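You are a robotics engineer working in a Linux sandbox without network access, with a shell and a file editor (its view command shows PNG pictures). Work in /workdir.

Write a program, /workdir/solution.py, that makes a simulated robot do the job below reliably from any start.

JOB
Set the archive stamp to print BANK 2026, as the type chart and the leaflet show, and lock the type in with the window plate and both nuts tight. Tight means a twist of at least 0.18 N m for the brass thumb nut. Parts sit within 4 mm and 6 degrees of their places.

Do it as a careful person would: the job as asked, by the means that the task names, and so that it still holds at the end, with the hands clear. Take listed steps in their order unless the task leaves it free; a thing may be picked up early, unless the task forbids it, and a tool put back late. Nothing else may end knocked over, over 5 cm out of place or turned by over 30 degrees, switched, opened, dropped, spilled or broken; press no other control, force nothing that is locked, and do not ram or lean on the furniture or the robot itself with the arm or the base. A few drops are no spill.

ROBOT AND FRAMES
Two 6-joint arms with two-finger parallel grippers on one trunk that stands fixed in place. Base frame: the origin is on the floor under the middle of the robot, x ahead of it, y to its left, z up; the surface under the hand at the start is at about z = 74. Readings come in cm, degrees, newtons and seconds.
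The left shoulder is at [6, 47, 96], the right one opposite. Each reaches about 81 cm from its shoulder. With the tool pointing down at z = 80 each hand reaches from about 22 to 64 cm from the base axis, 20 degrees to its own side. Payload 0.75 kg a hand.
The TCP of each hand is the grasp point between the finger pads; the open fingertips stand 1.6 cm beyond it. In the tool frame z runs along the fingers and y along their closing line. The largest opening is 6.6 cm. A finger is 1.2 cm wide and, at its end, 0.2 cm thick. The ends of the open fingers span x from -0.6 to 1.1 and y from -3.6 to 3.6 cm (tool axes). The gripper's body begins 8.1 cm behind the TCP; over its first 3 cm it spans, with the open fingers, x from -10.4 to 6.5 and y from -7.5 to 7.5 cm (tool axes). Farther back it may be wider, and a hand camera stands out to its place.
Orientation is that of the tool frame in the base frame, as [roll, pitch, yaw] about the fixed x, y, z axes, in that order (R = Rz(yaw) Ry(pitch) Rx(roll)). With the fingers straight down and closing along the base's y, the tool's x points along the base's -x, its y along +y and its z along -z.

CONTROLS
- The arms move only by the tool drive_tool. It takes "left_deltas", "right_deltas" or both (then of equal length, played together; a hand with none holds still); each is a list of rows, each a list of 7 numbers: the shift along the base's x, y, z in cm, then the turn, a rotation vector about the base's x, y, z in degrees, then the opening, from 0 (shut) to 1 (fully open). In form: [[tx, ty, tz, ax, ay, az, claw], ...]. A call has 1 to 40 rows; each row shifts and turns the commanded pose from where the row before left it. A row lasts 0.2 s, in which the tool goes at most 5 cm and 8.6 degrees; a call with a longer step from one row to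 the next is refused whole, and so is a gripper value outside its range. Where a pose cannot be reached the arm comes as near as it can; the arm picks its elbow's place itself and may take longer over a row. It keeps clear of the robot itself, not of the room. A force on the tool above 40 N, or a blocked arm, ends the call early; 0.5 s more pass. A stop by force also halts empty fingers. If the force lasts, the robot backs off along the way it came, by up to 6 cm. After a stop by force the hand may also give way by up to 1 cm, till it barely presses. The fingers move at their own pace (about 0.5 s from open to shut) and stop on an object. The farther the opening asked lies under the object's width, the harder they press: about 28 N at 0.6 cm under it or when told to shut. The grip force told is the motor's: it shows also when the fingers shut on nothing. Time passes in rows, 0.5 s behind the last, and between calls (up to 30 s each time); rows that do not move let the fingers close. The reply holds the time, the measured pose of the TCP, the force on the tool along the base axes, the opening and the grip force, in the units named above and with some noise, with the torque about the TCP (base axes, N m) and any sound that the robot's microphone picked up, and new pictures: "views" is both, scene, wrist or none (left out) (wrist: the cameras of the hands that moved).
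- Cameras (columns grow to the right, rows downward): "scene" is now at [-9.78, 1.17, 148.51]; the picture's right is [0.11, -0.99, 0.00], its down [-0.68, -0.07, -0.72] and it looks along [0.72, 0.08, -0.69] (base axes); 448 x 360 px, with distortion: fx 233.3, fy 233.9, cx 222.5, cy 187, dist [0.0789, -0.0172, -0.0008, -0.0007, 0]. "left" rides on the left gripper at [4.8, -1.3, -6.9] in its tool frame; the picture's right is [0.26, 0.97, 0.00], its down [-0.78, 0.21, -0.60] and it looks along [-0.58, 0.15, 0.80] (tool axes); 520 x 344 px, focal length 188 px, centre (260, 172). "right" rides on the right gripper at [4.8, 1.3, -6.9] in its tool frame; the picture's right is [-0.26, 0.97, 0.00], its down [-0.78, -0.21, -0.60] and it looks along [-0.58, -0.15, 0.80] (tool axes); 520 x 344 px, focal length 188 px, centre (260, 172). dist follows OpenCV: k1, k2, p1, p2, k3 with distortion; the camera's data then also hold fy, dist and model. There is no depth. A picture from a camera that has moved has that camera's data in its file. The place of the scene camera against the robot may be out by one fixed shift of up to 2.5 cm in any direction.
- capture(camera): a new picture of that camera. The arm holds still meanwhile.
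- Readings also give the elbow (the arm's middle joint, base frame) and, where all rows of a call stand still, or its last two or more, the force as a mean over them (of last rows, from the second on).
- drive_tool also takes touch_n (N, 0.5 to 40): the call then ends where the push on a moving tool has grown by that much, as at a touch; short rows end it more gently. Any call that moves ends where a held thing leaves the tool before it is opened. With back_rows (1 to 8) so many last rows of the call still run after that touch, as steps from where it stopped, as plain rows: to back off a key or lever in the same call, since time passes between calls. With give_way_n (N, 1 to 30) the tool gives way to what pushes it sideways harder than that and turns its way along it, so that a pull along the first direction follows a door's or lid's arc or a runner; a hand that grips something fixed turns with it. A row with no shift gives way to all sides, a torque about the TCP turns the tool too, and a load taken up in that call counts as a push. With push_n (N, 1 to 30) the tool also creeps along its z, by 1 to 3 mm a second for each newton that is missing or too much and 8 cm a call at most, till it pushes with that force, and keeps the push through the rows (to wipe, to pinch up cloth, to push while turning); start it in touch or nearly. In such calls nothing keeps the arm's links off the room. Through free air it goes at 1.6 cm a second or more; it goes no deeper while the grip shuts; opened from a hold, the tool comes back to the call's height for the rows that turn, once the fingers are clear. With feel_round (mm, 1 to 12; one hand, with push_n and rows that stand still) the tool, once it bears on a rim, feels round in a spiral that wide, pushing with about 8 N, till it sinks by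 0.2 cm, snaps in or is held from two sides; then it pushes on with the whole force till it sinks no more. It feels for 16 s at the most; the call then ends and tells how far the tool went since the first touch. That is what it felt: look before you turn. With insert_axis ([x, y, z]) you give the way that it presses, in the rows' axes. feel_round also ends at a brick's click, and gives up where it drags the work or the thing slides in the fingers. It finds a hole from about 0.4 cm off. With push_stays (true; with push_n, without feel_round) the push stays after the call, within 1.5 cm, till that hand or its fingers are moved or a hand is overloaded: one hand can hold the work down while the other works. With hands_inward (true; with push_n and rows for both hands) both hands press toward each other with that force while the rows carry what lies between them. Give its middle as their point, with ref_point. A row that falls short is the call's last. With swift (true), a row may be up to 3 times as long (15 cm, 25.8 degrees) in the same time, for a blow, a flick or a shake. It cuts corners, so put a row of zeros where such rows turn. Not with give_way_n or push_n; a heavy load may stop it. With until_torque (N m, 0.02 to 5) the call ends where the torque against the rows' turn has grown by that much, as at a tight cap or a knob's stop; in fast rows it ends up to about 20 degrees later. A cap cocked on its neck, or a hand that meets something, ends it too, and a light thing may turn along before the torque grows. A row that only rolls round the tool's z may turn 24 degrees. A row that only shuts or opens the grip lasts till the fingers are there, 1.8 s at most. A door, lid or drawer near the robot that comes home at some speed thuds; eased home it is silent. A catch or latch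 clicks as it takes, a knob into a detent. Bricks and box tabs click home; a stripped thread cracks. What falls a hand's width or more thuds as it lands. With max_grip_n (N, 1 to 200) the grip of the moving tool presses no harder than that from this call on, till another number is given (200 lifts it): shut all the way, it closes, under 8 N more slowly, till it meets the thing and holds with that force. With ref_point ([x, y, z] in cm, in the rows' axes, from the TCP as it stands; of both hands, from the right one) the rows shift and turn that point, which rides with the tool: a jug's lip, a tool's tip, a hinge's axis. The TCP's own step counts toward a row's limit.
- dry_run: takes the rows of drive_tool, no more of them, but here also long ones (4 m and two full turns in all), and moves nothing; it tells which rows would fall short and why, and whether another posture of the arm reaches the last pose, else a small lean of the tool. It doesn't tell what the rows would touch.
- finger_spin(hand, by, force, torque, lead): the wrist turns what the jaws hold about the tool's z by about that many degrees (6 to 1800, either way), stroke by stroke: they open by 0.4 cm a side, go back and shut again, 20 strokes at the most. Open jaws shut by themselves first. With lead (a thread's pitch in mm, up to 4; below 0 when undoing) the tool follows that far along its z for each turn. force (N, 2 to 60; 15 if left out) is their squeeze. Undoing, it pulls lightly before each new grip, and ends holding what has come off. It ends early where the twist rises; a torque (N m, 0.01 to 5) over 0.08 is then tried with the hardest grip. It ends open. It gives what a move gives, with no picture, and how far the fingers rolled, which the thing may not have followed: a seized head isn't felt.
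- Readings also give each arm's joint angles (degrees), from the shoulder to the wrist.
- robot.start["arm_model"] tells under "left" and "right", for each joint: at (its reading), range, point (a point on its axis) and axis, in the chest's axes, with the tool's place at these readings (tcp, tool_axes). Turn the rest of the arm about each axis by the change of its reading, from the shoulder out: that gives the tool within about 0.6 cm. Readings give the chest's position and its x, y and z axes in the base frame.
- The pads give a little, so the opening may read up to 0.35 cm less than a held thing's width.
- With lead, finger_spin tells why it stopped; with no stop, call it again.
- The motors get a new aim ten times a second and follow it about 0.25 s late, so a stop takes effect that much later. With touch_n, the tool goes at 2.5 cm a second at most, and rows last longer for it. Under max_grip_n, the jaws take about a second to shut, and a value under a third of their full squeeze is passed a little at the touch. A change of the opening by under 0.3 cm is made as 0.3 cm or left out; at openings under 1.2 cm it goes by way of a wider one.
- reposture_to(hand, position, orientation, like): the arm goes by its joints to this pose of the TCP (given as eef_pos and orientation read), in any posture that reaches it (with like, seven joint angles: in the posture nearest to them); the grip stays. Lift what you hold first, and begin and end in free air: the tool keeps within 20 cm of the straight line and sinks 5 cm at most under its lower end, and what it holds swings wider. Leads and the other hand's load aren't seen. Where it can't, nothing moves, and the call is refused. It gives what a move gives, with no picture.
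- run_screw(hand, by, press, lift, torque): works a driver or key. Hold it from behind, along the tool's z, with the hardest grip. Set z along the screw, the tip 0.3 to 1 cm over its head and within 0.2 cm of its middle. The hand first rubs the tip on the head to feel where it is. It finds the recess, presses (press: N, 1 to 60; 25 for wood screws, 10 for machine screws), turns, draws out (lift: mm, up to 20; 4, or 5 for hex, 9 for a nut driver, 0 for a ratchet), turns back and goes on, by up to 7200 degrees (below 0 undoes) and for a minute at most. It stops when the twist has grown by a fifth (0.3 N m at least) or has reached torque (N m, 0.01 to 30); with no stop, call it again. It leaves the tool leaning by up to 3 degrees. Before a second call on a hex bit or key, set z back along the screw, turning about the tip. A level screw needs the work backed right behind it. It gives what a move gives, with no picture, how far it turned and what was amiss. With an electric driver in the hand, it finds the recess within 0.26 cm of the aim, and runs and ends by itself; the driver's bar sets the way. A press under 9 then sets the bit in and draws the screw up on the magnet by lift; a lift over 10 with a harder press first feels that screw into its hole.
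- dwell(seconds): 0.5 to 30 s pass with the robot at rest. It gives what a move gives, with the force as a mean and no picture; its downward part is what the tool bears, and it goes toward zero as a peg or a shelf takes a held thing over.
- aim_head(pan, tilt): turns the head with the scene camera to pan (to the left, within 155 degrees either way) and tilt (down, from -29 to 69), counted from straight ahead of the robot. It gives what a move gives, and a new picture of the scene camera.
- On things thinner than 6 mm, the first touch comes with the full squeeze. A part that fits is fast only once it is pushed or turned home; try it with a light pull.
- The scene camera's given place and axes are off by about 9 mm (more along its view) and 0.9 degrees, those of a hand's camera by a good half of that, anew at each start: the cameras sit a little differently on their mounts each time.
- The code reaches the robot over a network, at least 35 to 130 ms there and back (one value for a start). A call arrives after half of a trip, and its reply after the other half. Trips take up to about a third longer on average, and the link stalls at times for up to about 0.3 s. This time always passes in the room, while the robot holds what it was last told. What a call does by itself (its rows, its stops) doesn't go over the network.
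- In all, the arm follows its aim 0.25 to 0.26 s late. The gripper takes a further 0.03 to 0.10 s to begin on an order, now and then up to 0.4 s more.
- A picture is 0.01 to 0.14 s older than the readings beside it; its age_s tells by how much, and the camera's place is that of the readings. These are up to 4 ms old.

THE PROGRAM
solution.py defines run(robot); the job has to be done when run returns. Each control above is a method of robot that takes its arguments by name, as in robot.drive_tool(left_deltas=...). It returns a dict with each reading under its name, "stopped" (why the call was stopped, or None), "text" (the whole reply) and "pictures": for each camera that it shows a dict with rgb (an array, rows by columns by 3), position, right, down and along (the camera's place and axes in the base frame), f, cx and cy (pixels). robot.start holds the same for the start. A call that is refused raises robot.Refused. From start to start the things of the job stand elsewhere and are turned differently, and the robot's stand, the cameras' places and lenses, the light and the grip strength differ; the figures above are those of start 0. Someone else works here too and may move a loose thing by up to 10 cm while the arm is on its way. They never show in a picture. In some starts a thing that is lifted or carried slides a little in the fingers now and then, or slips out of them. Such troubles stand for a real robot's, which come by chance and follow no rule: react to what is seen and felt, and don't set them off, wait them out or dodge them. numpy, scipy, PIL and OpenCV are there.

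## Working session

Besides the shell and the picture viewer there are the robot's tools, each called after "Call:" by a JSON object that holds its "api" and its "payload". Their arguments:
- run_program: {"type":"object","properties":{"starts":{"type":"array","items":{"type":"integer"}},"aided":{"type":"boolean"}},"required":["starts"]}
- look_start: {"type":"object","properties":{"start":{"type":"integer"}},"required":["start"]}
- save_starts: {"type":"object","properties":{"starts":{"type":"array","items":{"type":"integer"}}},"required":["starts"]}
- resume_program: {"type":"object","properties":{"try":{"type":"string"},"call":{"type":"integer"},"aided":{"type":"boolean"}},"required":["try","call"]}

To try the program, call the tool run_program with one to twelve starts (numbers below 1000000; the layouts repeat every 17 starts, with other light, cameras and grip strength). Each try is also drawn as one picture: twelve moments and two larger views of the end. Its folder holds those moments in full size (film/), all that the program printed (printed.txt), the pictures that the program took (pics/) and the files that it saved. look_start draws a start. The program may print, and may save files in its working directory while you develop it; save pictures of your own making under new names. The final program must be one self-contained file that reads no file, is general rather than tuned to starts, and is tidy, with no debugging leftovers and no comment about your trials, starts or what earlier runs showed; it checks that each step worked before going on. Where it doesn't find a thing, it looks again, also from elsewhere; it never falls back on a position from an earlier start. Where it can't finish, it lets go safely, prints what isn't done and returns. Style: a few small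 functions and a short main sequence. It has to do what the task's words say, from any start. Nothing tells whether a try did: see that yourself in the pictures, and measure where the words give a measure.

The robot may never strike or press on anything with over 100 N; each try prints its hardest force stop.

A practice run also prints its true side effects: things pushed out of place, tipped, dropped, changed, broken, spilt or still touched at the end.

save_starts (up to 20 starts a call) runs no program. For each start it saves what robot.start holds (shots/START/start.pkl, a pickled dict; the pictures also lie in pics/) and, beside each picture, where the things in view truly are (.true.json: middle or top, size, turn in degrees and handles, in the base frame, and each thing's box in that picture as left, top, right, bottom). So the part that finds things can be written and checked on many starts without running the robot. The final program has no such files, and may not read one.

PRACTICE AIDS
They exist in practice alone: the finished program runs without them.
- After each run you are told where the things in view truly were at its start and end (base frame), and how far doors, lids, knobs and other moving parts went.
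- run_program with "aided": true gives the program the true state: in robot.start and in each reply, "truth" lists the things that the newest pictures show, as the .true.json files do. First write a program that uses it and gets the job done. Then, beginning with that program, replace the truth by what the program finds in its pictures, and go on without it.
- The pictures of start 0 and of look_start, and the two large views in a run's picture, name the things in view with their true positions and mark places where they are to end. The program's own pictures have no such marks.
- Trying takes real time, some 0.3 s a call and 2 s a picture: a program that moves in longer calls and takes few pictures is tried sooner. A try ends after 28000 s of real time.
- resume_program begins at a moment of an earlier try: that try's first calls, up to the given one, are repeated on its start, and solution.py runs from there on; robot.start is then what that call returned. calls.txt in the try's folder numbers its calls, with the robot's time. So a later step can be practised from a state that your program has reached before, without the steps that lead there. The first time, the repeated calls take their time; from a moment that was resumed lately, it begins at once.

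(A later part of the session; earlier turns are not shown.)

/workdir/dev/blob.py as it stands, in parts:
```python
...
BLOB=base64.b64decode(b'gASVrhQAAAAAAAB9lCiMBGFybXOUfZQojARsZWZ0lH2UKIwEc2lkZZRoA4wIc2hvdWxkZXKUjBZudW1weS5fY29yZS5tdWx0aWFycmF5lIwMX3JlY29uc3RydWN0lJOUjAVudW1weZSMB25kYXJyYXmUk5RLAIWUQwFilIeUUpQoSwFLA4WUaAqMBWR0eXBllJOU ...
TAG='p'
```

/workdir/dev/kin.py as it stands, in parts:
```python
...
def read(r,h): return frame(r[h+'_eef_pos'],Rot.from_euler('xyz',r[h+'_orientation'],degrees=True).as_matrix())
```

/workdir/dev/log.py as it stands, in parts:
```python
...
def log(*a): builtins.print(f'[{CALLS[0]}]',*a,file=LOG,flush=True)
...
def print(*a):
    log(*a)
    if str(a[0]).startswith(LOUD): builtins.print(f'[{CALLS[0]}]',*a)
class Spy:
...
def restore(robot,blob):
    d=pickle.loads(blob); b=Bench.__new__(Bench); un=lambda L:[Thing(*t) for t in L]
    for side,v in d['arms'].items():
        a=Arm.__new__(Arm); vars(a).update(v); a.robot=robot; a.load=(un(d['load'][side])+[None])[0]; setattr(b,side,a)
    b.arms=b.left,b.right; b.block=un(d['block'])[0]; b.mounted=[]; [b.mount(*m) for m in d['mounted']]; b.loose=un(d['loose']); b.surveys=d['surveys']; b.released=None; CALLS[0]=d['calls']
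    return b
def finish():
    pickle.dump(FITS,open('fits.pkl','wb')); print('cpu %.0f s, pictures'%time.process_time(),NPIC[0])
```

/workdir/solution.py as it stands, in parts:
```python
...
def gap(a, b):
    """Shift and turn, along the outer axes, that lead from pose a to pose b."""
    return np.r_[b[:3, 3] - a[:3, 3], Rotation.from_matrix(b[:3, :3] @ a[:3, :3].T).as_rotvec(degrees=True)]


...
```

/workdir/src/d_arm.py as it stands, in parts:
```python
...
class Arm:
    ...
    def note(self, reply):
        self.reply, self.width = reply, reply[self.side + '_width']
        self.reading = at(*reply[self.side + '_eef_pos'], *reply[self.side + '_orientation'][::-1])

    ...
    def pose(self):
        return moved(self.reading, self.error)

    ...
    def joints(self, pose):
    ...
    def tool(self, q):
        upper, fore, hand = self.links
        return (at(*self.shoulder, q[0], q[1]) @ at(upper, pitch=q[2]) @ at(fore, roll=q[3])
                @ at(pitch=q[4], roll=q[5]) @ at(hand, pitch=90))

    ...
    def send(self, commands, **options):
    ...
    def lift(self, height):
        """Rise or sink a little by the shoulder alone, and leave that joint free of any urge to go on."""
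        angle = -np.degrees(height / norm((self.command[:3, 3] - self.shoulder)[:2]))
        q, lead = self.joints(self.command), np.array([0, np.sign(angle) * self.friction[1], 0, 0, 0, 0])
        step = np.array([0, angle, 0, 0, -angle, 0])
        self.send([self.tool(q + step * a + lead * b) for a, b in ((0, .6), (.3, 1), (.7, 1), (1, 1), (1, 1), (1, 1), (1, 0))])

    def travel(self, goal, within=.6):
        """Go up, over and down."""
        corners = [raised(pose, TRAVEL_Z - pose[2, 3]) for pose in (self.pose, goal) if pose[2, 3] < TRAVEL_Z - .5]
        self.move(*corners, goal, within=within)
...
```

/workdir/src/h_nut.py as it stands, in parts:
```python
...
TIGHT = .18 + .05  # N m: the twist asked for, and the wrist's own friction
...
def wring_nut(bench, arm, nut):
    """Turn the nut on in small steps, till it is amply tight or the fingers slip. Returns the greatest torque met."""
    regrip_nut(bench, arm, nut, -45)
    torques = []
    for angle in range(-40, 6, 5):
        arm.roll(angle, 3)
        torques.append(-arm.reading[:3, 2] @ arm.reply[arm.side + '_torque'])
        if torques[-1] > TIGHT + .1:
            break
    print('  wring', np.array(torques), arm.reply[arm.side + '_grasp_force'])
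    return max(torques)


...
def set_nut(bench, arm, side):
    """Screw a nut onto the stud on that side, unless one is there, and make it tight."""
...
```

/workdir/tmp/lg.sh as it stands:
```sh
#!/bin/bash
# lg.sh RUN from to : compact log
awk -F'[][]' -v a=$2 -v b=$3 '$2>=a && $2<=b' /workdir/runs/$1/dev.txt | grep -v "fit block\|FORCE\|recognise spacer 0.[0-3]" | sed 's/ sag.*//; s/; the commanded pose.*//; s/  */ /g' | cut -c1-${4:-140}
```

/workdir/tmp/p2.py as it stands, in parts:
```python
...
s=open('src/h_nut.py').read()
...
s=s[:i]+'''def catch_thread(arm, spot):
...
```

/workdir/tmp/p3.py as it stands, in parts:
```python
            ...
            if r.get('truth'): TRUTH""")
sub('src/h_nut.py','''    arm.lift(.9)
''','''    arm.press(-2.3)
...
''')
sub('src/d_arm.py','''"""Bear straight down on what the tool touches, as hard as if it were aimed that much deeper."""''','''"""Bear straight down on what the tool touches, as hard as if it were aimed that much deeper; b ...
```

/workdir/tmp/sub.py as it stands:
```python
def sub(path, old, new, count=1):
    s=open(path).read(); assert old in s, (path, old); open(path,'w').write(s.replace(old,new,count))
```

View /workdir/tmp/a.png

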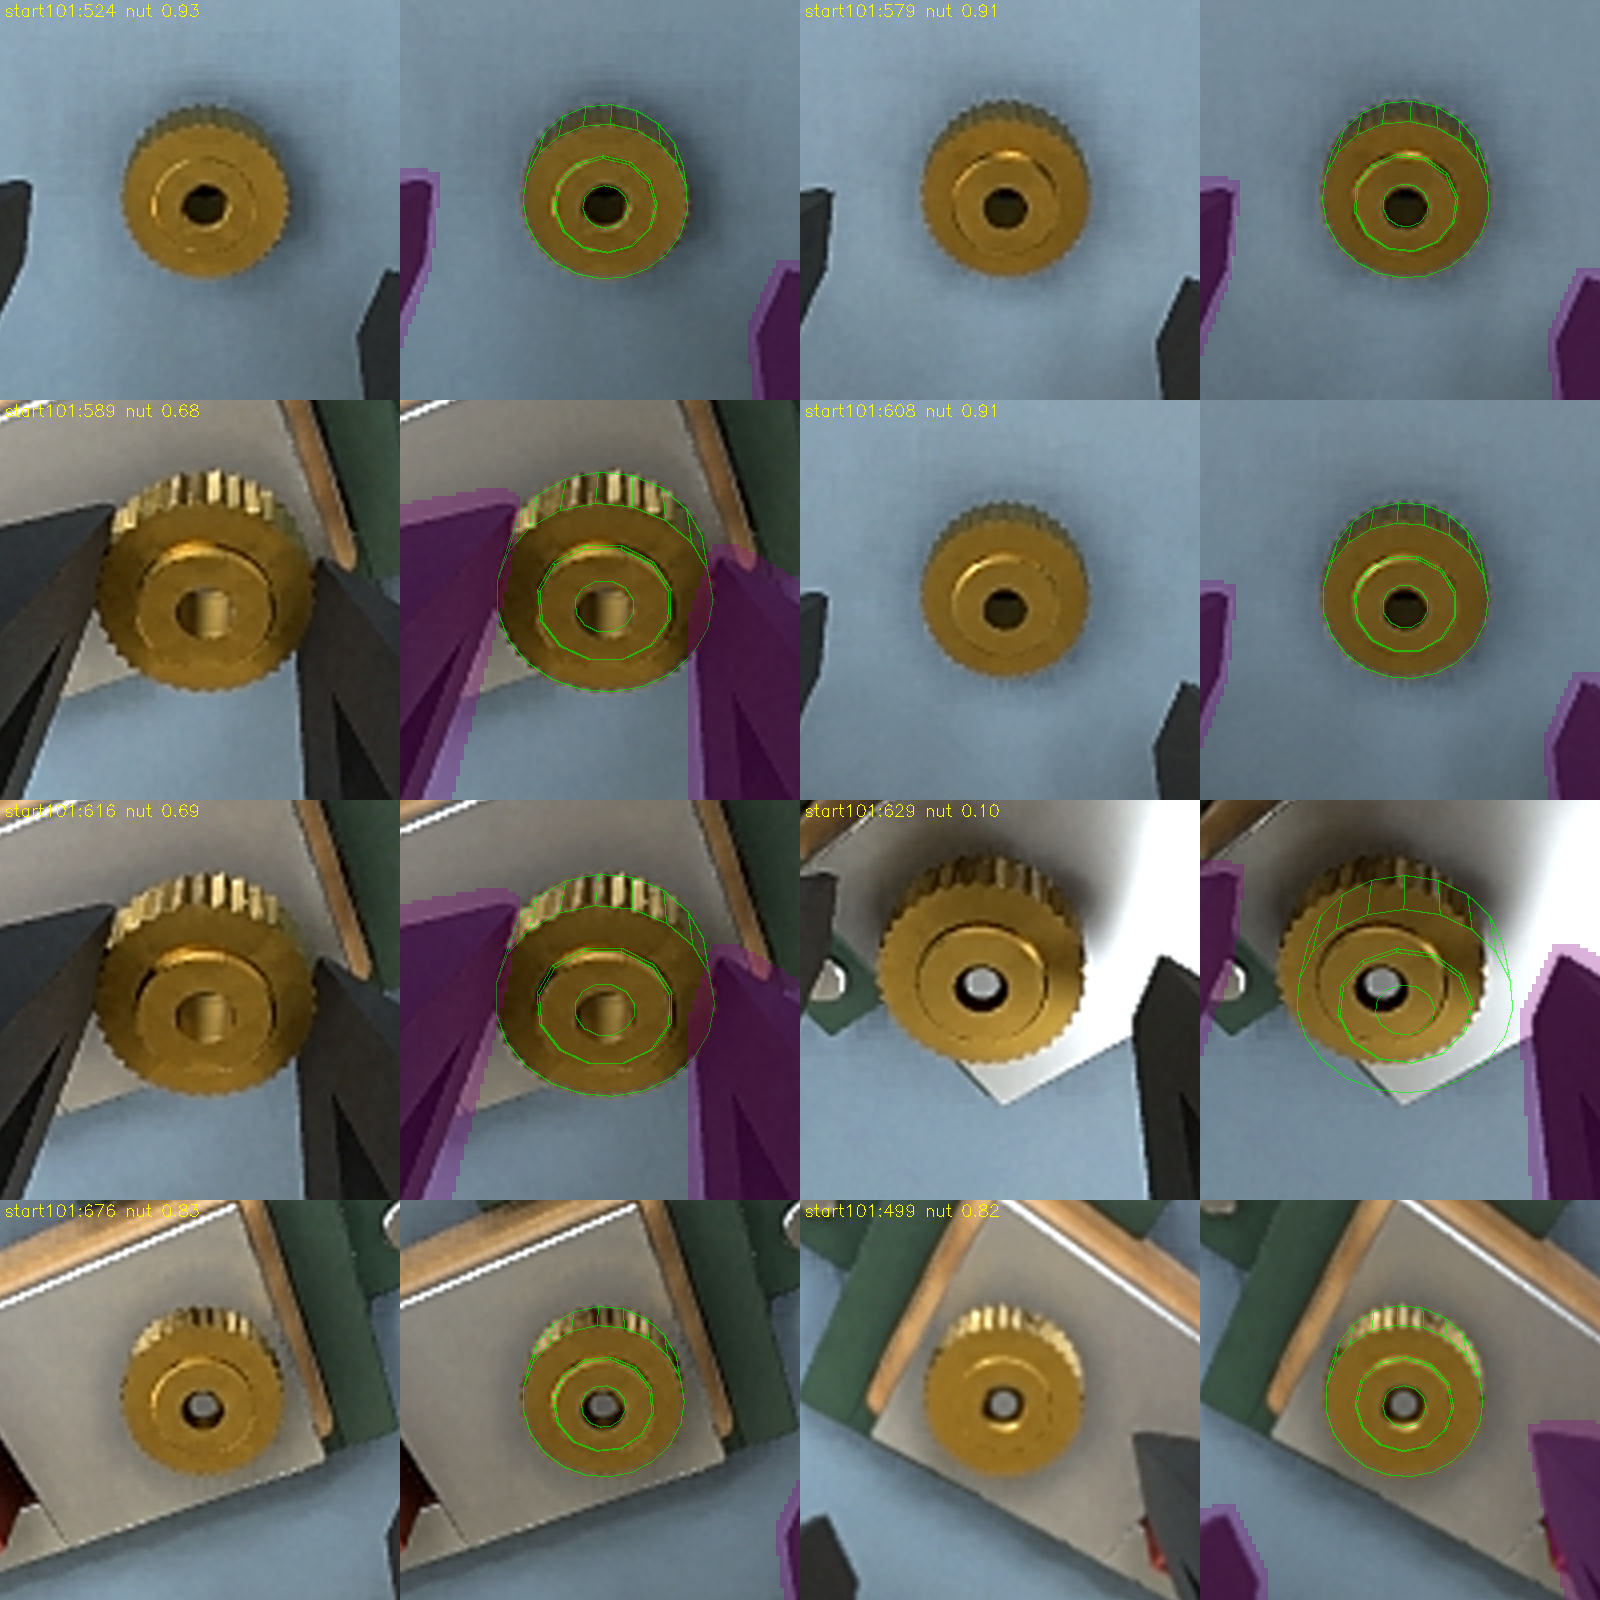

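```bash
cd /workdir && ls runs/057_start101 | head -40; ls runs | tail -60 | tr '\n' ' '; echo; grep -l "left the tool" runs/*/dev.txt | tr '\n' ' '; echo; grep -H "Trouble" runs/05[0-7]*/dev.txt | sed 's/runs\///; s/\/dev.txt//' | cut -c1-120 | awk '{k=$1; sub(/:.*/,"",k); $1=""; print k, $0}' | sort | uniq -c | sort -k2,2 | head -80
```

```text
calls.txt
dev.txt
film
film.png
fits.pkl
pics
printed.txt
solution.py
state_0.pkl
state_1.pkl
state_2.pkl
state_3.pkl
state_4.pkl
state_5.pkl
state_6.pkl
state_7.pkl
state_8.pkl
state_9.pkl
state_n.pkl
state_p.pkl
survey1045.pkl
survey1250.pkl
survey1442.pkl
survey1637.pkl
survey44.pkl
survey573.pkl
survey674.pkl
survey859.pkl
survey95.pkl
022_start6 022_start9 023_start10 024_start10 025_start10 026_start10 027_start1 028_start1 029_start1 030_start1 031_start1 032_start1 033_start1 034_start1 035_start1 036_start1 037_start1 038_start1 039_start1 040_start10 041_start11 041_start3 041_start4 041_start5 041_start7 041_start8 042_start12 042_start14 042_start15 042_start16 042_start20 042_start21 042_start22 042_start23 042_start24 042_start7 043_start11 043_start3 043_start4 043_start7 043_start8 044_start4 045_start4 046_start4 047_start4 048_start4 049_start7 050_start7 051_start4 052_start4 053_start11 054_start11 055_start4 056_start4 057_start100 057_start101 057_start102 057_start103 057_start104 057_start105 
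runs/015_start1/dev.txt runs/018_start1/dev.txt runs/035_start1/dev.txt runs/037_start1/dev.txt runs/039_start1/dev.txt runs/041_start11/dev.txt runs/041_start7/dev.txt runs/051_start4/dev.txt runs/055_start4/dev.txt runs/057_start101/dev.txt runs/057_start105/dev.txt 
      1 056_start4  Trouble: the nut does not go onto the stud.
      1 057_start100  Trouble: stopped in row 1 (right hand): the force on the tool passed its limit at 44 N (the readings
      1 057_start101  Trouble: B is no longer where it was.
      1 057_start101  Trouble: stopped in row 4 (left hand): the held thing left the tool; the commanded pose is now the me
      1 057_start101  Trouble: the nut is not on its stud.
      6 057_start101  Trouble: the nut does not get tight.
      1 057_start102  Trouble: B does not go into the channel.
      1 057_start102  Trouble: stopped in row 6 (left hand): the force on the tool passed its limit at 40 N (the readings ar
      1 057_start103  Trouble: the fingers missed plate.
      1 057_start104  Trouble: 0 is no longer where it was.
      1 057_start105  Trouble: 0 is no longer where it was.
      1 057_start105  Trouble: A is no longer where it was.
      1 057_start105  Trouble: B was not found.
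      1 057_start105  Trouble: nut is no longer where it was.
      1 057_start105  Trouble: the nut is not on its stud.
      2 057_start105  Trouble: B does not go into the channel.
      7 057_start105  Trouble: the stamp block is not in sight.
```

```bash
cd /workdir && grep -H "left the tool" runs/*/dev.txt | grep STOPPED | cut -c1-230; tail -30 runs/057_start101/printed.txt | cut -c1-400; sed -n 520,532p runs/057_start101/calls.txt | cut -c1-300
```

```text
runs/015_start1/dev.txt:[385] drive_tool {} STOPPED stopped in row 6 (left hand): the held thing left the tool; the commanded pose is now the measured one time: 554.0 | left_eef_pos: [46.46, 21.42, 81.11] | left_orientation: [-177
runs/018_start1/dev.txt:[413] drive_tool {'until_torque': 0.15} STOPPED stopped in row 8 (left hand): the held thing left the tool; the commanded pose is now the measured one time: 598.5 | left_eef_pos: [44.71, 21.34, 81.76] | lef
runs/035_start1/dev.txt:[456] drive_tool STOPPED stopped in row 15 (right hand): the held thing left the tool; the commanded pose is now the measured one ] | stopped in row 15 (right hand): the held thing left the tool; the comman
runs/037_start1/dev.txt:[380] drive_tool STOPPED stopped in row 12 (right hand): the held thing left the tool; the commanded pose is now the measured one ] | stopped in row 12 (right hand): the held thing left the tool; the comman
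runs/039_start1/dev.txt:[457] drive_tool STOPPED stopped in row 3 (right hand): the held thing left the tool; the commanded pose is now the measured one ] | stopped in row 3 (right hand): the held thing left the tool; the commande
runs/041_start11/dev.txt:[389] drive_tool STOPPED stopped in row 16 (left hand): the held thing left the tool; the commanded pose is now the measured one 4] | stopped in row 16 (left hand): the held thing left the tool; the comman
runs/041_start7/dev.txt:[171] drive_tool STOPPED stopped in row 19 (left hand): the held thing left the tool; the commanded pose is now the measured one ] | stopped in row 19 (left hand): the held thing left the tool; the commande
runs/051_start4/dev.txt:[428] drive_tool STOPPED stopped in row 1 (right hand): the held thing left the tool; the commanded pose is now the measured one ] | stopped in row 1 (right hand): the held thing left the tool; the commande
runs/055_start4/dev.txt:[519] drive_tool STOPPED stopped in row 4 (right hand): the held thing left the tool; the commanded pose is now the measured one ] | stopped in row 4 (right hand): the held thing left the tool; the commande
runs/057_start101/dev.txt:[527] drive_tool STOPPED stopped in row 4 (left hand): the held thing left the tool; the commanded pose is now the measured one ] | stopped in row 4 (left hand): the held thing left the tool; the commande
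runs/057_start105/dev.txt:[674] drive_tool STOPPED stopped in row 4 (right hand): the held thing left the tool; the commanded pose is now the measured one 9] | stopped in row 4 (right hand): the held thing left the tool; the comma
[50] Trouble: B is no longer where it was.
[528] Trouble: stopped in row 4 (left hand): the held thing left the tool; the commanded pose is now the measured one.
[629] Trouble: the nut is not on its stud.
[813] Trouble: the nut does not get tight.
[999] Trouble: the nut does not get tight.
[1204] Trouble: the nut does not get tight.
[1396] Trouble: the nut does not get tight.
[1591] Trouble: the nut does not get tight.
[1785] Trouble: the nut does not get tight.
[1789] Not done: the left nut, checking the right nut, checking the left nut.
[1789] cpu 156 s, pictures 415
520 916.3 s drive_tool
521 917.5 s drive_tool
522 917.5 s capture
523 918.9 s drive_tool
524 919.0 s capture
525 920.8 s drive_tool
526 922.1 s drive_tool
527 924.3 s drive_tool
528 925.0 s reposture_to
529 926.4 s drive_tool
530 927.8 s drive_tool
531 929.1 s drive_tool
532 935.1 s drive_tool
```

View /workdir/runs/057_start101/film.png

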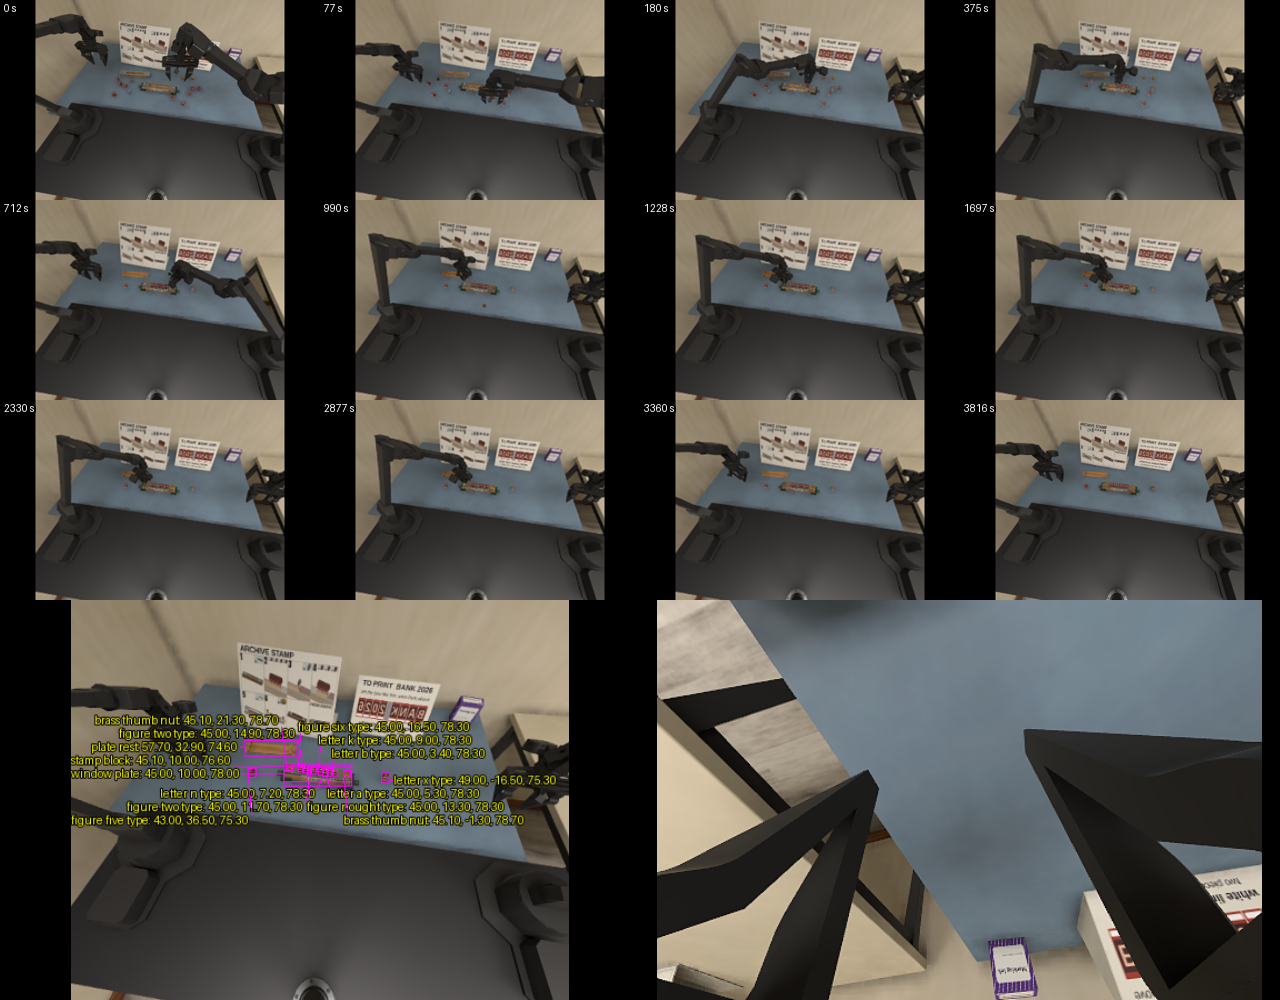

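```bash
cd /workdir && tmp/lg.sh 041_start7 165 176 150; echo ....; tmp/lg.sh 041_start11 383 392 150; echo ....; tmp/lg.sh 057_start105 640 700 150
```

```text
[165] recognise spacer 0.80 [38.69 30.50 74.29] 28
[165] fit spacer 0.83 [0.00 -0.03 0.17 0.07 -0.14 -0.05]
[165] error l [0.54 0.26 -0.37 -1.12 1.86 0.29]
[166] l to [38.61 30.64 80.25] off [0.06 -0.16 0.07 -0.21 -0.04 0.10] w 3.81
[167] fit spacer 0.80 [0.11 0.03 -0.02 0.20 -0.08 0.25]
[167] error l [0.54 0.28 -0.35 -1.34 1.83 0.28]
[168] l to [38.69 30.73 76.75] off [-0.00 0.02 0.07 0.02 -0.04 0.13] w 3.81
[169] grip 0 2.11
[170] l to [38.67 30.76 80.29] off [0.15 -0.04 0.28 -0.03 -0.36 -0.09] w 2.11
[171] drive_tool STOPPED stopped in row 19 (left hand): the held thing left the tool
[172] Trouble: stopped in row 19 (left hand): the held thing left the tool
[173] grip 1.4 1.41
[174] grip 5.3 5.31
[175] l to [32.01 47.00 91.00] off [0.23 0.02 0.39 -0.16 -0.98 -0.37] w 1.41
[176] r to [24.00 0.00 89.50] off [-0.30 -0.19 -1.10 -1.01 0.85 -0.40] w 5.31
....
[383] l to [45.78 12.20 80.08] off [0.33 -0.06 0.49 -0.66 -0.58 0.35] w 4.51
[384] l to [45.18 12.20 80.08] off [0.47 0.03 0.48 -0.36 -0.77 0.34] w 4.51
[385] l to [45.02 12.30 80.16] off [0.30 -0.03 0.67 -0.82 -0.59 0.15] w 4.51
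[385] plate [-0.30 -0.05 1.28] [0.02 -0.10 1.98 -0.82 -0.59 0.15]
[386] l to [45.22 12.40 80.26] off [0.12 -0.14 0.56 -0.42 -0.68 0.13] w 4.51
[387] l to [45.27 12.40 79.88] off [0.15 -0.17 0.96 -0.82 -0.58 0.25] w 4.51
[387] plate [-0.05 0.05 1.00] [0.12 -0.14 1.99 -0.82 -0.58 0.25]
[389] drive_tool STOPPED stopped in row 16 (left hand): the held thing left the tool
[390] Trouble: stopped in row 16 (left hand): the held thing left the tool
[391] l to [45.35 12.47 83.30] off [0.07 -0.03 -0.23 0.21 0.01 0.19] w 2.55
[392] grip 5.279999999999999 5.28
....
[640] roll -30 {} -> False -30.2 Tz 0.08 w 2.46 [44.74 -1.09 80.17]
[641] roll -25 {} -> False -26.0 Tz 0.18 w 2.43 [44.73 -1.12 80.21]
[642] roll -20 {} -> False -21.3 Tz 0.23 w 2.43 [44.73 -1.16 80.19]
[643] roll -15 {} -> False -16.3 Tz 0.31 w 2.46 [44.74 -1.19 80.18]
[644] roll -10 {} -> False -11.3 Tz 0.3 w 2.46 [44.69 -1.25 80.28]
[645] roll -5 {} -> False -5.5 Tz 0.14 w 2.43 [44.73 -1.26 80.37]
[646] roll 0 {} -> False -0.9 Tz 0.2 w 2.4 [44.66 -1.32 80.15]
[647] roll 5 {} -> False 3.9 Tz 0.33 w 2.4 [44.61 -1.37 80.16]
[647] wring [0.18 0.09 0.07 0.15 0.26 0.29 0.29 0.14 0.25 0.32] 23.3
[648] grip 3.8 3.81
[649] roll -45 {} -> False -44.4 Tz 0.03 w 3.81 [44.80 -1.10 80.32]
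[650] fit nut 0.68 [0.11 0.15 -0.00 0.00 0.02 -0.00]
[650] error r [-0.25 -0.64 -0.30 4.44 5.49 -2.66]
[655] grip 0 0.0
[655] nut 0.68 [0.12 0.14 -0.00] [-0.05 -0.13 -0.68] 0.0
[656] roll -40 {} -> False -40.2 Tz 0.03 w 0.0 [44.80 -0.94 81.06]
[657] roll -35 {} -> False -35.1 Tz 0.0 w 0.0 [44.82 -1.01 80.82]
[658] roll -30 {} -> False -30.1 Tz 0.04 w 0.0 [44.74 -1.11 80.65]
[659] roll -25 {} -> False -25.3 Tz 0.1 w 0.0 [44.70 -1.11 80.65]
[660] roll -20 {} -> False -20.1 Tz -0.02 w 0.0 [44.73 -1.11 80.63]
[661] roll -15 {} -> False -15.2 Tz 0.01 w 0.0 [44.70 -1.13 80.65]
[662] roll -10 {} -> False -10.0 Tz 0.02 w 0.0 [44.78 -0.98 81.02]
[663] roll -5 {} -> False -5.0 Tz -0.04 w 0.0 [44.76 -1.04 80.80]
[664] roll 0 {} -> False 0.2 Tz 0.02 w 0.0 [44.74 -1.10 80.90]
[665] roll 5 {} -> False 4.8 Tz 0.01 w 0.0 [44.72 -1.07 80.90]
[665] wring [0.04 -0.01 0.01 0.08 0.01 0.02 0.06 -0.03 0.03 0.02] 18.1
[666] grip 3.8 3.81
[667] roll -165 {} -> False -164.7 Tz -0.03 w 3.81 [44.79 -0.96 81.12]
[668] fit nut 0.77 [-0.07 -0.01 0.01 -0.12 0.12 0.01]
[668] error r [-0.18 -0.63 -0.31 4.44 5.49 -2.66]
[673] grip 0 2.46
[673] nut 0.77 [-0.07 -0.01 0.01] [-0.20 -0.14 -0.10] 2.46
[674] drive_tool STOPPED stopped in row 4 (right hand): the held thing left the tool
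[675] roll 165 {'until_torque': 0.13} -> False -131.4 Tz -0.05 w 0.0 [45.78 -1.20 80.45]
[675] stroke False -131 0.03
[676] grip 3.8 3.81
[677] roll -165 {} -> False -164.4 Tz -0.02 w 3.81 [44.98 -0.98 80.49]
[678] fit nut 0.72 [-0.13 -0.15 0.01 -0.23 0.19 0.01]
[678] error r [-0.04 -0.49 -0.32 4.44 5.49 -2.66]
[683] grip 0 2.43
[683] nut 0.72 [-0.14 -0.14 0.01] [-0.28 -0.18 0.05] 2.43
[684] drive_tool STOPPED stopped in row 2 (right hand): the torque grew by the amount asked
[685] roll 165 {'until_torque': 0.13} -> True -162.6 Tz 0.09 w 2.43 [45.02 -0.96 80.08]
[685] stroke True -163 0.02
[686] grip 3.8 3.84
[687] roll -45 {} -> False -45.6 Tz -0.02 w 3.84 [44.95 -0.92 80.19]
[688] fit nut 0.64 [0.02 -0.03 -0.01 -0.04 0.03 -0.01]
[688] error r [-0.06 -0.47 -0.31 4.44 5.49 -2.66]
[690] grip 0 2.43
[690] nut 0.64 [0.02 -0.03 -0.01] [-0.12 0.15 0.14] 2.43
[691] roll -40 {} -> False -41.2 Tz 0.3 w 2.43 [44.75 -1.33 80.02]
[692] roll -35 {} -> False -36.1 Tz 0.29 w 2.46 [44.79 -1.40 80.07]
[693] roll -30 {} -> False -30.1 Tz 0.07 w 2.4 [44.82 -1.45 80.08]
[694] roll -25 {} -> False -25.8 Tz 0.18 w 2.34 [44.86 -1.43 80.41]
[695] roll -20 {} -> False -21.0 Tz 0.23 w 2.34 [44.80 -1.57 80.02]
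[696] roll -15 {} -> False -15.3 Tz 0.06 w 2.01 [44.69 -1.85 79.99]
[697] roll -10 {} -> False -10.6 Tz 0.17 w 1.89 [44.60 -1.92 79.97]
[698] roll -5 {} -> False -4.8 Tz 0.01 w 1.41 [44.47 -2.05 79.98]
[699] roll 0 {} -> False -0.4 Tz -0.05 w 1.14 [44.40 -2.12 80.02]
[700] drive_tool STOPPED stopped in row 2 (right hand): the force on the tool passed its limit at 40 N (the readings are from after the stop)
```

```bash
cd /workdir && tmp/lg.sh 057_start105 868 912 170; grep -h FORCE runs/057_start105/dev.txt | awk -F'[][]' '$2>=640' | head -30
```

```text
[868] roll -25 {} -> False -26.2 Tz 0.22 w 2.4 [46.09 21.51 80.04]
[869] roll -20 {} -> False -21.1 Tz 0.29 w 2.4 [46.06 21.54 80.02]
[870] roll -15 {} -> False -15.5 Tz 0.12 w 2.28 [46.00 21.64 80.02]
[871] roll -10 {} -> False -10.8 Tz 0.2 w 2.19 [45.91 21.71 80.02]
[872] roll -5 {} -> False -5.9 Tz 0.26 w 2.16 [45.92 21.79 80.03]
[873] roll 0 {} -> False -0.4 Tz 0.1 w 2.01 [45.89 21.90 80.02]
[874] roll 5 {} -> False 4.7 Tz 0.02 w 1.86 [45.86 22.03 80.03]
[874] wring [0.25 0.13 0.22 0.23 0.30 0.13 0.21 0.28 0.09 0.03] 22.4
[875] grip 3.8 3.75
[876] l to [46.33 21.61 84.02] off [0.02 -0.08 -0.13 -0.15 0.13 0.11] w 3.75
[877] l to [46.44 21.46 84.10] off [0.03 -0.04 0.19 -0.05 -0.09 -0.14] w 3.75
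[878] error l [1.28 0.28 -0.04 -0.57 2.32 1.46]
[878] brass 4.0810843
[878] fit nut 0.82 [-0.05 -0.10 -0.19 0.03 -0.01 0.00]
[878] NUT 0.14065186455397338
[878] CHECKPOINT m
[879] l to [31.99 47.00 91.00] off [0.17 0.03 0.51 0.10 -1.39 -0.01] w 3.75
[880] r to [44.71 -1.08 84.10] off [-1.37 0.47 -0.80 -2.08 0.22 -0.05] w 5.67
[881] r to [44.71 -1.08 84.10] off [-0.77 0.29 -0.32 -0.79 0.05 -0.06] w 5.67
[882] r to [44.71 -1.08 84.10] off [-0.24 0.25 0.34 0.02 -0.23 -0.09] w 5.67
[883] error r [-0.21 -0.53 -0.39 2.59 4.67 -3.23]
[883] brass 4.2365646
[883] fit nut 0.81 [-0.00 -0.07 -0.53 0.02 -0.02 0.00]
[884] r to [44.62 -1.18 80.36] off [0.09 -0.10 0.12 -0.45 -0.92 -0.01] w 3.78
[885] grip 3.8 3.78
[886] roll -45 {} -> False -42.4 Tz -0.09 w 3.78 [44.73 -1.38 79.72]
[887] fit nut 0.72 [0.03 0.20 0.01 0.08 -0.04 0.00]
[887] error r [-0.23 -0.73 -0.40 2.59 4.67 -3.23]
[892] grip 0 0.0
[892] nut 0.72 [0.03 0.20 0.01] [-0.46 1.54 -0.36] 0.0
[893] roll -40 {} -> False -38.7 Tz 0.11 w 0.0 [45.08 -2.62 80.42]
[894] roll -35 {} -> False -33.7 Tz 0.0 w 0.0 [44.64 -2.03 80.65]
[895] roll -30 {} -> False -28.6 Tz 0.03 w 0.0 [44.65 -1.93 80.71]
[896] roll -25 {} -> False -24.2 Tz 0.1 w 0.0 [44.51 -1.84 80.90]
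[897] roll -20 {} -> False -19.2 Tz 0.05 w 0.0 [44.50 -1.76 80.94]
[898] roll -15 {} -> False -14.4 Tz 0.01 w 0.0 [44.55 -1.66 81.23]
[899] roll -10 {} -> False -10.0 Tz 0.08 w 0.0 [44.51 -1.68 81.20]
[900] roll -5 {} -> False -4.9 Tz -0.01 w 0.0 [44.53 -1.71 81.19]
[901] roll 0 {} -> False -0.2 Tz 0.05 w 0.0 [44.54 -1.73 81.16]
[902] roll 5 {} -> False 4.8 Tz -0.02 w 0.0 [44.54 -1.66 81.29]
[902] wring [0.10 0.05 0.01 0.07 0.05 0.04 0.05 0.03 0.09 0.01] 17.8
[903] grip 3.8 3.81
[904] drive_tool STOPPED stopped in row 8 (right hand): the force on the tool passed its limit at 40 N (the readings are from after the stop)
[905] roll -165 {} -> False -144.9 Tz 0.0 w 3.81 [45.23 -0.92 81.44]
[906] fit nut 0.21 [0.25 -0.29 0.00 -0.01 -0.02 -0.00]
[906] Trouble: the nut is not on its stud.
[907] grip 5.15 5.16
[908] grip 5.21 5.19
[909] r to [45.15 -0.81 85.32] off [0.36 0.87 -0.13 2.01 -1.24 0.39] w 5.19
[911] r to [24.00 -6.00 86.50] off [0.06 1.02 0.57 2.34 -1.21 0.13] w 5.19
[641]    FORCE right [-15.20 -20.10 -0.20] drive_tool
[642]    FORCE right [14.20 19.10 4.20] drive_tool
[644]    FORCE right [-16.60 -21.80 -1.50] drive_tool
[647]    FORCE right [-15.40 -19.30 0.40] drive_tool
[660]    FORCE right [16.30 20.20 3.80] drive_tool
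[670]    FORCE right [15.70 20.90 1.60] drive_tool
[673]    FORCE right [-15.00 -18.80 -0.50] drive_tool
[675]    FORCE right [21.80 23.10 1.10] reposture_to
[680]    FORCE right [15.00 19.40 0.40] drive_tool
[683]    FORCE right [14.70 18.80 3.80] drive_tool
[690]    FORCE right [18.00 21.50 -0.70] drive_tool
[694]    FORCE right [-15.60 -21.30 -2.70] drive_tool
[698]    FORCE right [-21.40 -27.20 6.30] drive_tool
[714]    FORCE right [-16.30 -21.40 -1.00] drive_tool
[715]    FORCE right [-14.80 -19.40 0.10] drive_tool
[717]    FORCE right [17.60 21.30 -2.00] drive_tool
[729]    FORCE right [-18.50 -15.40 4.00] drive_tool
[881]    FORCE right [15.80 22.00 -3.00] drive_tool
[905]    FORCE right [-14.10 -19.70 0.40] reposture_to
[989]    FORCE left [-21.30 12.00 -3.00] drive_tool
```

```bash
cd /workdir && for r in runs/057_start10*; do echo $r; grep -h "\]   nut " $r/dev.txt | awk -F'[][]' '{printf "%s:[%s]%s ", $2, $6, $7}' | cut -c1-1500; echo; done; grep -h "wring" runs/057_start10[0234]/dev.txt | cut -c1-100
```

```text
runs/057_start100
367:[0.02 -0.13 -0.24] 2.43 374:[0.02 -0.02 -0.12] 2.43 379:[0.07 -0.04 0.09] 2.43 387:[0.13 -0.00 0.04] 2.43 393:[0.03 -0.06 0.04] 2.43 398:[-0.01 -0.11 -0.18] 2.43 403:[0.04 -0.06 -0.10] 2.43 409:[-0.00 -0.08 -0.07] 2.51 418:[-0.04 -0.07 -0.04] 2.51 474:[-0.03 0.04 -0.08] 2.43 483:[-0.03 0.05 -0.14] 2.43 490:[-0.03 0.07 -0.04] 2.43 497:[-0.07 -0.01 -0.14] 2.43 505:[-0.02 0.01 -0.00] 2.43 512:[-0.04 0.04 -0.01] 2.43 518:[-0.16 0.05 -0.03] 2.43 524:[-0.11 -0.03 -0.06] 2.43 529:[-0.08 -0.05 -0.08] 2.43 542:[-0.02 0.02 0.33] 2.51 555:[0.07 0.28 -0.09] 2.46 622:[0.04 -0.06 0.21] 2.51 635:[0.03 0.03 0.16] 2.48 654:[0.05 0.07 -0.16] 2.43 660:[0.08 0.04 -0.12] 2.43 

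runs/057_start101
427:[-0.03 -0.14 0.40] 2.41 435:[0.14 -0.02 -0.11] 2.44 444:[0.10 -0.04 -0.00] 2.44 449:[0.10 -0.07 -0.05] 2.44 458:[0.15 -0.06 0.18] 2.44 467:[0.19 -0.03 -0.35] 2.44 474:[-0.01 -0.09 0.09] 2.44 483:[-0.10 0.04 -0.02] 2.44 491:[-0.13 -0.01 -0.02] 2.49 685:[0.11 -0.02 0.11] 2.44 699:[0.10 0.09 0.03] 2.49 704:[0.02 0.17 -0.08] 2.49 711:[0.15 0.03 -0.12] 2.49 719:[0.10 0.09 -0.03] 2.49 725:[0.08 0.16 -0.01] 2.49 730:[0.14 0.14 -0.05] 2.49 735:[0.13 0.15 -0.09] 2.49 740:[0.08 0.12 -0.10] 2.49 745:[0.13 0.09 -0.13] 2.49 750:[0.21 0.12 -0.17] 2.49 755:[0.14 0.06 -0.15] 2.49 760:[0.13 0.08 -0.16] 2.49 765:[0.19 0.14 -0.17] 2.49 770:[0.14 0.10 -0.13] 2.49 775:[0.21 0.12 -0.17] 2.49 784:[0.02 0.23 0.06] 2.49 791:[0.12 0.02 0.04] 2.44 796:[0.11 0.12 -0.21] 2.44 802:[0.03 0.13 0.00] 2.44 807:[0.04 0.19 -0.04] 2.44 812:[-0.02 0.21 -0.12] 2.44 867:[0.13 0.01 0.06] 2.44 883:[0.01 0.26 0.07] 2.46 892:[0.12 0.17 0.14] 2.49 897:[0.04 0.13 -0.03] 2.44 902:[0.07 0.12 -0.04] 2.44 907:[0.04 0.23 -0.15] 2.44 912:[0.06 0.18 -0.21] 2.44 917:[0.06 0.20 -0.19] 2.44 925:[0.13 0.04 0.02] 2.44 930:[0.17 0.05 -0.09] 2.44 935:[0.08 0.13 -0.25] 2.44 940:[0.14 0.11 -0.20] 2.44 946:[0.15 0.12 0.02] 2.44 951:[0.07 0.18 -0.09] 2.44 960:[0.15 0.08 0.14] 2.44 965:[0.19 0.03 0.12] 2.44 970:[0.12 0.14 0.08] 2.44 975:[0.12 0.11 0.05] 2.44 980:[0.09 0.14 -0.07] 2.44 985:[0.10 0.15 -0.06] 2.44 990:[0.08 0.12 -0.07] 2.44 998:[0.15 0.11 0.07] 2.44 1054:[-0.03 -0.02 -0.05] 2.44 1068:[0.05 -0.08 0.06] 2.49 1084:[0.10 0.03

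runs/057_start102
431:[-0.06 -0.04 -0.09] 2.48 438:[0.00 -0.01 0.09] 2.42 445:[-0.07 -0.05 -0.12] 2.42 453:[-0.01 -0.03 0.01] 2.42 459:[-0.06 -0.01 -0.16] 2.42 466:[0.09 -0.00 -0.24] 2.42 473:[0.01 -0.10 0.07] 2.43 483:[0.08 0.20 0.18] 2.43 537:[-0.06 -0.04 0.08] 2.42 546:[0.04 -0.17 -0.00] 2.43 552:[-0.05 -0.08 -0.06] 2.42 557:[-0.22 -0.02 -0.08] 2.42 562:[-0.26 -0.05 -0.14] 2.42 567:[-0.26 0.04 -0.14] 2.42 572:[-0.30 0.05 -0.11] 2.42 578:[-0.12 0.08 -0.15] 2.48 585:[0.01 0.04 0.03] 2.48 604:[-0.15 0.01 -0.07] 2.45 611:[0.02 0.08 0.06] 2.5 626:[0.01 0.06 0.06] 2.46 635:[0.00 0.10 0.17] 2.46 

runs/057_start103
381:[-0.03 -0.11 0.09] 2.41 388:[0.14 -0.06 0.04] 2.41 394:[-0.02 -0.13 0.11] 2.41 403:[0.09 -0.06 0.03] 2.41 408:[-0.01 -0.07 -0.01] 2.41 415:[0.09 -0.01 -0.00] 2.41 422:[0.06 -0.09 -0.17] 2.41 431:[0.03 0.04 0.00] 2.41 437:[0.01 -0.02 -0.05] 2.41 489:[0.04 0.12 0.04] 2.41 494:[0.06 0.05 0.02] 2.41 499:[0.08 0.07 -0.00] 2.41 504:[0.07 0.10 -0.04] 2.41 509:[0.04 0.13 -0.07] 2.41 514:[0.11 0.10 -0.11] 2.41 519:[0.05 0.12 -0.12] 2.41 525:[-0.05 -0.01 -0.13] 2.41 531:[-0.01 0.00 -0.16] 2.41 545:[0.02 -0.05 -0.01] 2.48 553:[0.00 -0.07 -0.04] 2.48 571:[0.10 0.01 0.05] 2.41 577:[0.10 0.02 0.13] 2.41 

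runs/057_start104
428:[-0.08 -0.15 0.13] 2.42 433:[-0.11 -0.17 0.08] 2.42 442:[0.13 0.04 0.30] 2.42 447:[-0.05 -0.17 0.10] 2.42 456:[0.07 -0.11 -0.07] 2.42 463:[0.01 -0.10 -0.01] 2.42 471:[0.07 -0.05 -0.02] 2.45 478:[-0.10 -0.01 -0.11] 2.51 492:[-0.24 -0.26 -0.08] 2.48 550:[0.03 0.20 0.03] 2.42 555:[0.03 0.10 -0.01] 2.42 560:[0.17 0.06 -0.02] 2.42 565:[0.15 0.07 -0.11] 2.42 571:[-0.05 0.24 0.07] 2.42 578:[0.04 0.11 0.05] 2.42 584:[0.16 0.01 0.04] 2.42 590:[0.08 0.02 0.04] 2.48 605:[0.07 0.01 0.02] 2.45 623:[0.03 0.28 0.22] 2.42 638:[0.01 0.03 -0.29] 2.42 655:[0.03 -0.03 -0.05] 2.45 670:[0.09 0.02 0.13] 2.45 

runs/057_start105
582:[-0.05 0.01 -0.02] 2.43 589:[-0.12 -0.10 -0.45] 2.43 598:[0.03 0.06 0.07] 2.43 607:[0.01 -0.00 -0.13] 2.43 616:[-0.11 -0.04 -0.42] 2.43 624:[0.02 0.11 -0.13] 2.43 630:[-0.08 -0.03 0.08] 2.43 637:[-0.06 -0.00 -0.14] 2.49 655:[-0.05 -0.13 -0.68] 0.0 673:[-0.20 -0.14 -0.10] 2.46 683:[-0.28 -0.18 0.05] 2.43 690:[-0.12 0.15 0.14] 2.43 709:[0.19 -0.05 -0.20] 2.43 817:[0.02 -0.20 -0.01] 2.43 823:[-0.05 -0.15 0.04] 2.43 828:[0.02 -0.17 0.03] 2.43 833:[0.05 -0.21 0.09] 2.43 838:[0.08 -0.19 0.08] 2.43 843:[0.08 -0.27 0.09] 2.43 848:[0.08 -0.18 0.07] 2.43 854:[0.02 0.02 0.05] 2.49 864:[0.09 0.00 0.03] 2.46 892:[-0.46 1.54 -0.36] 0.0 

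[414]   wring [0.23 0.14 0.08 0.31 0.39] 26.9
[423]   wring [0.22 0.19 0.07 0.18 0.40] 26.8
[525]   wring [0.36] 26.7
[530]   wring [0.38] 26.8
[547]   wring [0.28 0.18 0.19 0.22 0.40] 27.5
[566]   wring [0.27 0.04 0.21 0.27 0.09 0.01 0.01 0.12 0.12 0.15] 19.4
[628]   wring [0.22 0.20 0.09 0.14 0.30 0.33] 26.9
[641]   wring [0.32 0.24 0.19 0.07 0.21 0.37] 26.9
[656]   wring [0.31 0.40] 26.4
[662]   wring [0.31 0.37] 27.3
[475]   wring [0.28 0.38] 33.3
[485]   wring [0.25 0.37] 32.9
[579]   wring [0.37] 32.8
[590]   wring [0.29 0.19 0.12 0.20 0.38] 33.4
[607]   wring [0.19 0.33 0.41] 32.8
[614]   wring [0.15 0.26 0.36] 33.7
[631]   wring [0.30 0.32 0.21 0.24 0.42] 33.2
[636]   wring [0.41] 32.8
[432]   wring [0.34] 32.4
[441]   wring [0.28 0.31 0.32 0.38] 33.0
[527]   wring [0.31 0.50] 33.1
[532]   wring [0.35] 32.9
[549]   wring [0.18 0.06 0.27 0.38] 33.3
[558]   wring [0.23 0.09 0.17 0.32 0.43] 32.8
[573]   wring [0.31 0.41] 32.7
[579]   wring [0.31 0.34] 32.9
[484]   wring [0.20 0.16 0.10 0.14 0.26 0.34] 25.0
[498]   wring [0.26 0.16 0.15 0.10 0.18 0.36] 24.9
[600]   wring [0.18 0.17 0.02 0.15 0.24 0.32 0.29 0.16 0.25 0.39] 25.0
[606]   wring [0.37] 24.7
[630]   wring [0.07 0.03 0.21 0.17 0.06 0.13 0.44] 24.7
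[643]   wring [0.30 0.26 0.16 0.26 0.35] 25.0
[665]   wring [0.33 0.31 0.13 0.27 0.31 0.07 0.09 0.31 -0.00 0.08] 25.1
[671]   wring [0.39] 25.2
```

```bash
cd /workdir && cp -r src src_v4 && python - <<'E'
import sys; sys.path.insert(0,'tmp')
from sub import sub
sub('src/d_arm.py','''        """Rise or sink a little by the shoulder alone, and leave that joint free of any urge to go on."""
        angle = -np.degrees(height / norm((self.command[:3, 3] - self.shoulder)[:2]))
        q, lead = self.joints(self.command), np.array([0, np.sign(angle) * self.friction[1], 0, 0, 0, 0])
        step = np.array([0, angle, 0, 0, -angle, 0])
        self.send([self.tool(q + step * a + lead * b) for a, b in ((0, .6), (.3, 1), (.7, 1), (1, 1), (1, 1), (1, 1), (1, 0))])
''','''        """Rise or sink a little by the shoulder alone, and leave that joint free of any urge to go on."""
        angle = -np.degrees(height / norm((self.command[:3, 3] - self.shoulder)[:2]))
        q, before = self.joints(self.command), self.joints(self.reading)[1]
        q[1] = before + self.sag[1]
        step, lead = np.array([[0, angle, 0, 0, -angle, 0], [0, np.sign(angle) * self.friction[1], 0, 0, 0, 0]])
        self.send([self.tool(q + step * a + lead * b) for a, b in ((0, .6), (.3, 1), (.7, 1), (1, 1), (1, 1), (1, 1), (1, 0))])
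        short = before + angle - self.joints(self.reading)[1]
        self.sag[1] += short / 2
''')
E
cat >> dev/log.py <<'E'
def _state(s): return ('pose',s.pose[:3,3],'cmd-read',s.joints(s.command)-s.joints(s.reading),'sag',s.sag[1:3],'F',np.array(s.reply[s.side+'_ft_force']))
def _wrapd(name):
    f=getattr(Arm,name)
    def g(s,*a,**k):
        p=s.pose; q=s.joints(s.reading); r=f(s,*a,**k)
        if name!='sway' or len(a[0])==2: log('   >',name,np.array(a[0]).ravel()[:2] if a else '','moved',gap(p,s.pose)[:3],'dq',(s.joints(s.reading)-q)[:5],*_state(s))
        return r
    setattr(Arm,name,g)
if 'VERBOSE' in globals():
    for _n in ('lift','sway','grip','roll','relax'): _wrapd(_n)
E
echo "VERBOSE=1" > dev/verbose.py
cat > res.sh <<'E'
#!/bin/bash
# res.sh RUN TAG main.py : build a solution that resumes from a checkpoint
cd /workdir
python - "$1" "$2" <<'PY'
import sys,base64,pickle
b=open(f'runs/{sys.argv[1]}/state_{sys.argv[2]}.pkl','rb').read()
open('dev/blob.py','w').write(f"import base64\nBLOB=base64.b64decode({base64.b64encode(b)!r})\nTAG={sys.argv[2]!r}\n")
print('resume at call',pickle.loads(b)['calls'])
PY
cat src/*.py ${V:+dev/verbose.py} dev/log.py dev/blob.py $3 > solution.py; python -m py_compile solution.py
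E
cat > dev/r3.py <<'E'
def run(robot):
    robot=Spy(robot)
    try:
        bench=restore(robot,BLOB)
        for a in bench.arms: a.note(robot.start)
        set_nut(bench,bench.right,-1)
        set_nut(bench,bench.right,-1)
    except Exception: builtins.print(traceback.format_exc())
    finish()
E
python - <<'E'
import sys; sys.path.insert(0,'tmp')
from sub import sub
sub('src/h_nut.py','''        if torques[-1] > TIGHT + .1:
''','''        if torques[-1] > TIGHT + .05 or arm.width < 2.35:
''')
E
V=1 ./res.sh 057_start105 p dev/r3.py
```

```text
resume at call 538
```

Call:
{"api": "resume_program", "payload": {"try": "057_start105", "call": 538, "aided": true}}

```text
start 105: the program ran to its end; ended at 1174 s after 156 calls; force stops 1, the hardest at 40 N; side effects: none; picture: runs/058_start105/film.png
truly, at the start (base frame, cm): letter b type middle [48.1, 34.7, 75.3], turned -90.0 degrees; letter a type middle [31.5, -10.4, 75.3], turned -131.0 degrees; letter n type middle [38.9, 45.2, 75.3], turned -106.0 degrees; letter k type middle [61.0, -9.7, 75.3], turned -129.0 degrees; type spacer middle [52.4, 25.4, 75.0], turned -114.0 degrees; figure two type middle [42.2, -19.3, 75.3], turned -93.0 degrees; figure nought type middle [36.5, 26.4, 75.3], turned -108.0 degrees; figure two type middle [45.7, 41.0, 75.3], turned -108.0 degrees; figure six type middle [35.9, -0.7, 75.3], turned -98.0 degrees; window plate middle [60.0, 25.0, 75.5], turned -84.0 degrees; brass thumb nut middle [55.6, -4.7, 74.5], turned 80.0 degrees; brass thumb nut middle [62.4, -22.4, 74.5], turned 55.0 degrees; stamp block middle [45.0, 10.0, 76.6], turned -90.0 degrees; figure five type middle [43.0, 36.5, 75.3], turned -86.0 degrees; letter x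 type middle [49.0, -16.5, 75.3], turned -97.0 degrees; plate rest middle [60.0, 25.0, 74.6], turned -84.0 degrees
truly, at the end (base frame, cm): letter b type middle [44.9, 3.6, 78.3], turned -90.0 degrees; letter a type middle [44.9, 5.6, 78.3], turned -90.0 degrees; letter n type middle [44.9, 7.4, 78.3], turned -90.0 degrees; letter k type middle [44.9, 9.3, 78.3], turned -90.0 degrees; type spacer middle [44.9, 10.7, 78.0], turned -90.0 degrees; figure two type middle [44.9, 15.1, 78.3], turned -90.0 degrees; figure nought type middle [44.9, 13.6, 78.3], turned -90.0 degrees; figure two type middle [44.9, 12.0, 78.3], turned -90.0 degrees; figure six type middle [45.0, 16.7, 78.3], turned -90.0 degrees; window plate middle [44.9, 10.0, 78.0], turned -90.0 degrees; brass thumb nut middle [55.6, -4.7, 74.5], turned 80.0 degrees; brass thumb nut middle [44.9, -1.3, 78.7], turned 61.0 degrees; stamp block middle [45.0, 10.0, 76.6], turned -90.0 degrees; letter x type middle [49.0, -16.5, 75.3], turned -97.0 degrees; figure five type middle [43.0, 36.5, 75.3], turned -86.0 degrees; plate rest middle [60.0, 25.0, 74.6], turned -84.0 degrees
[694] cpu 10 s, pictures 22
```

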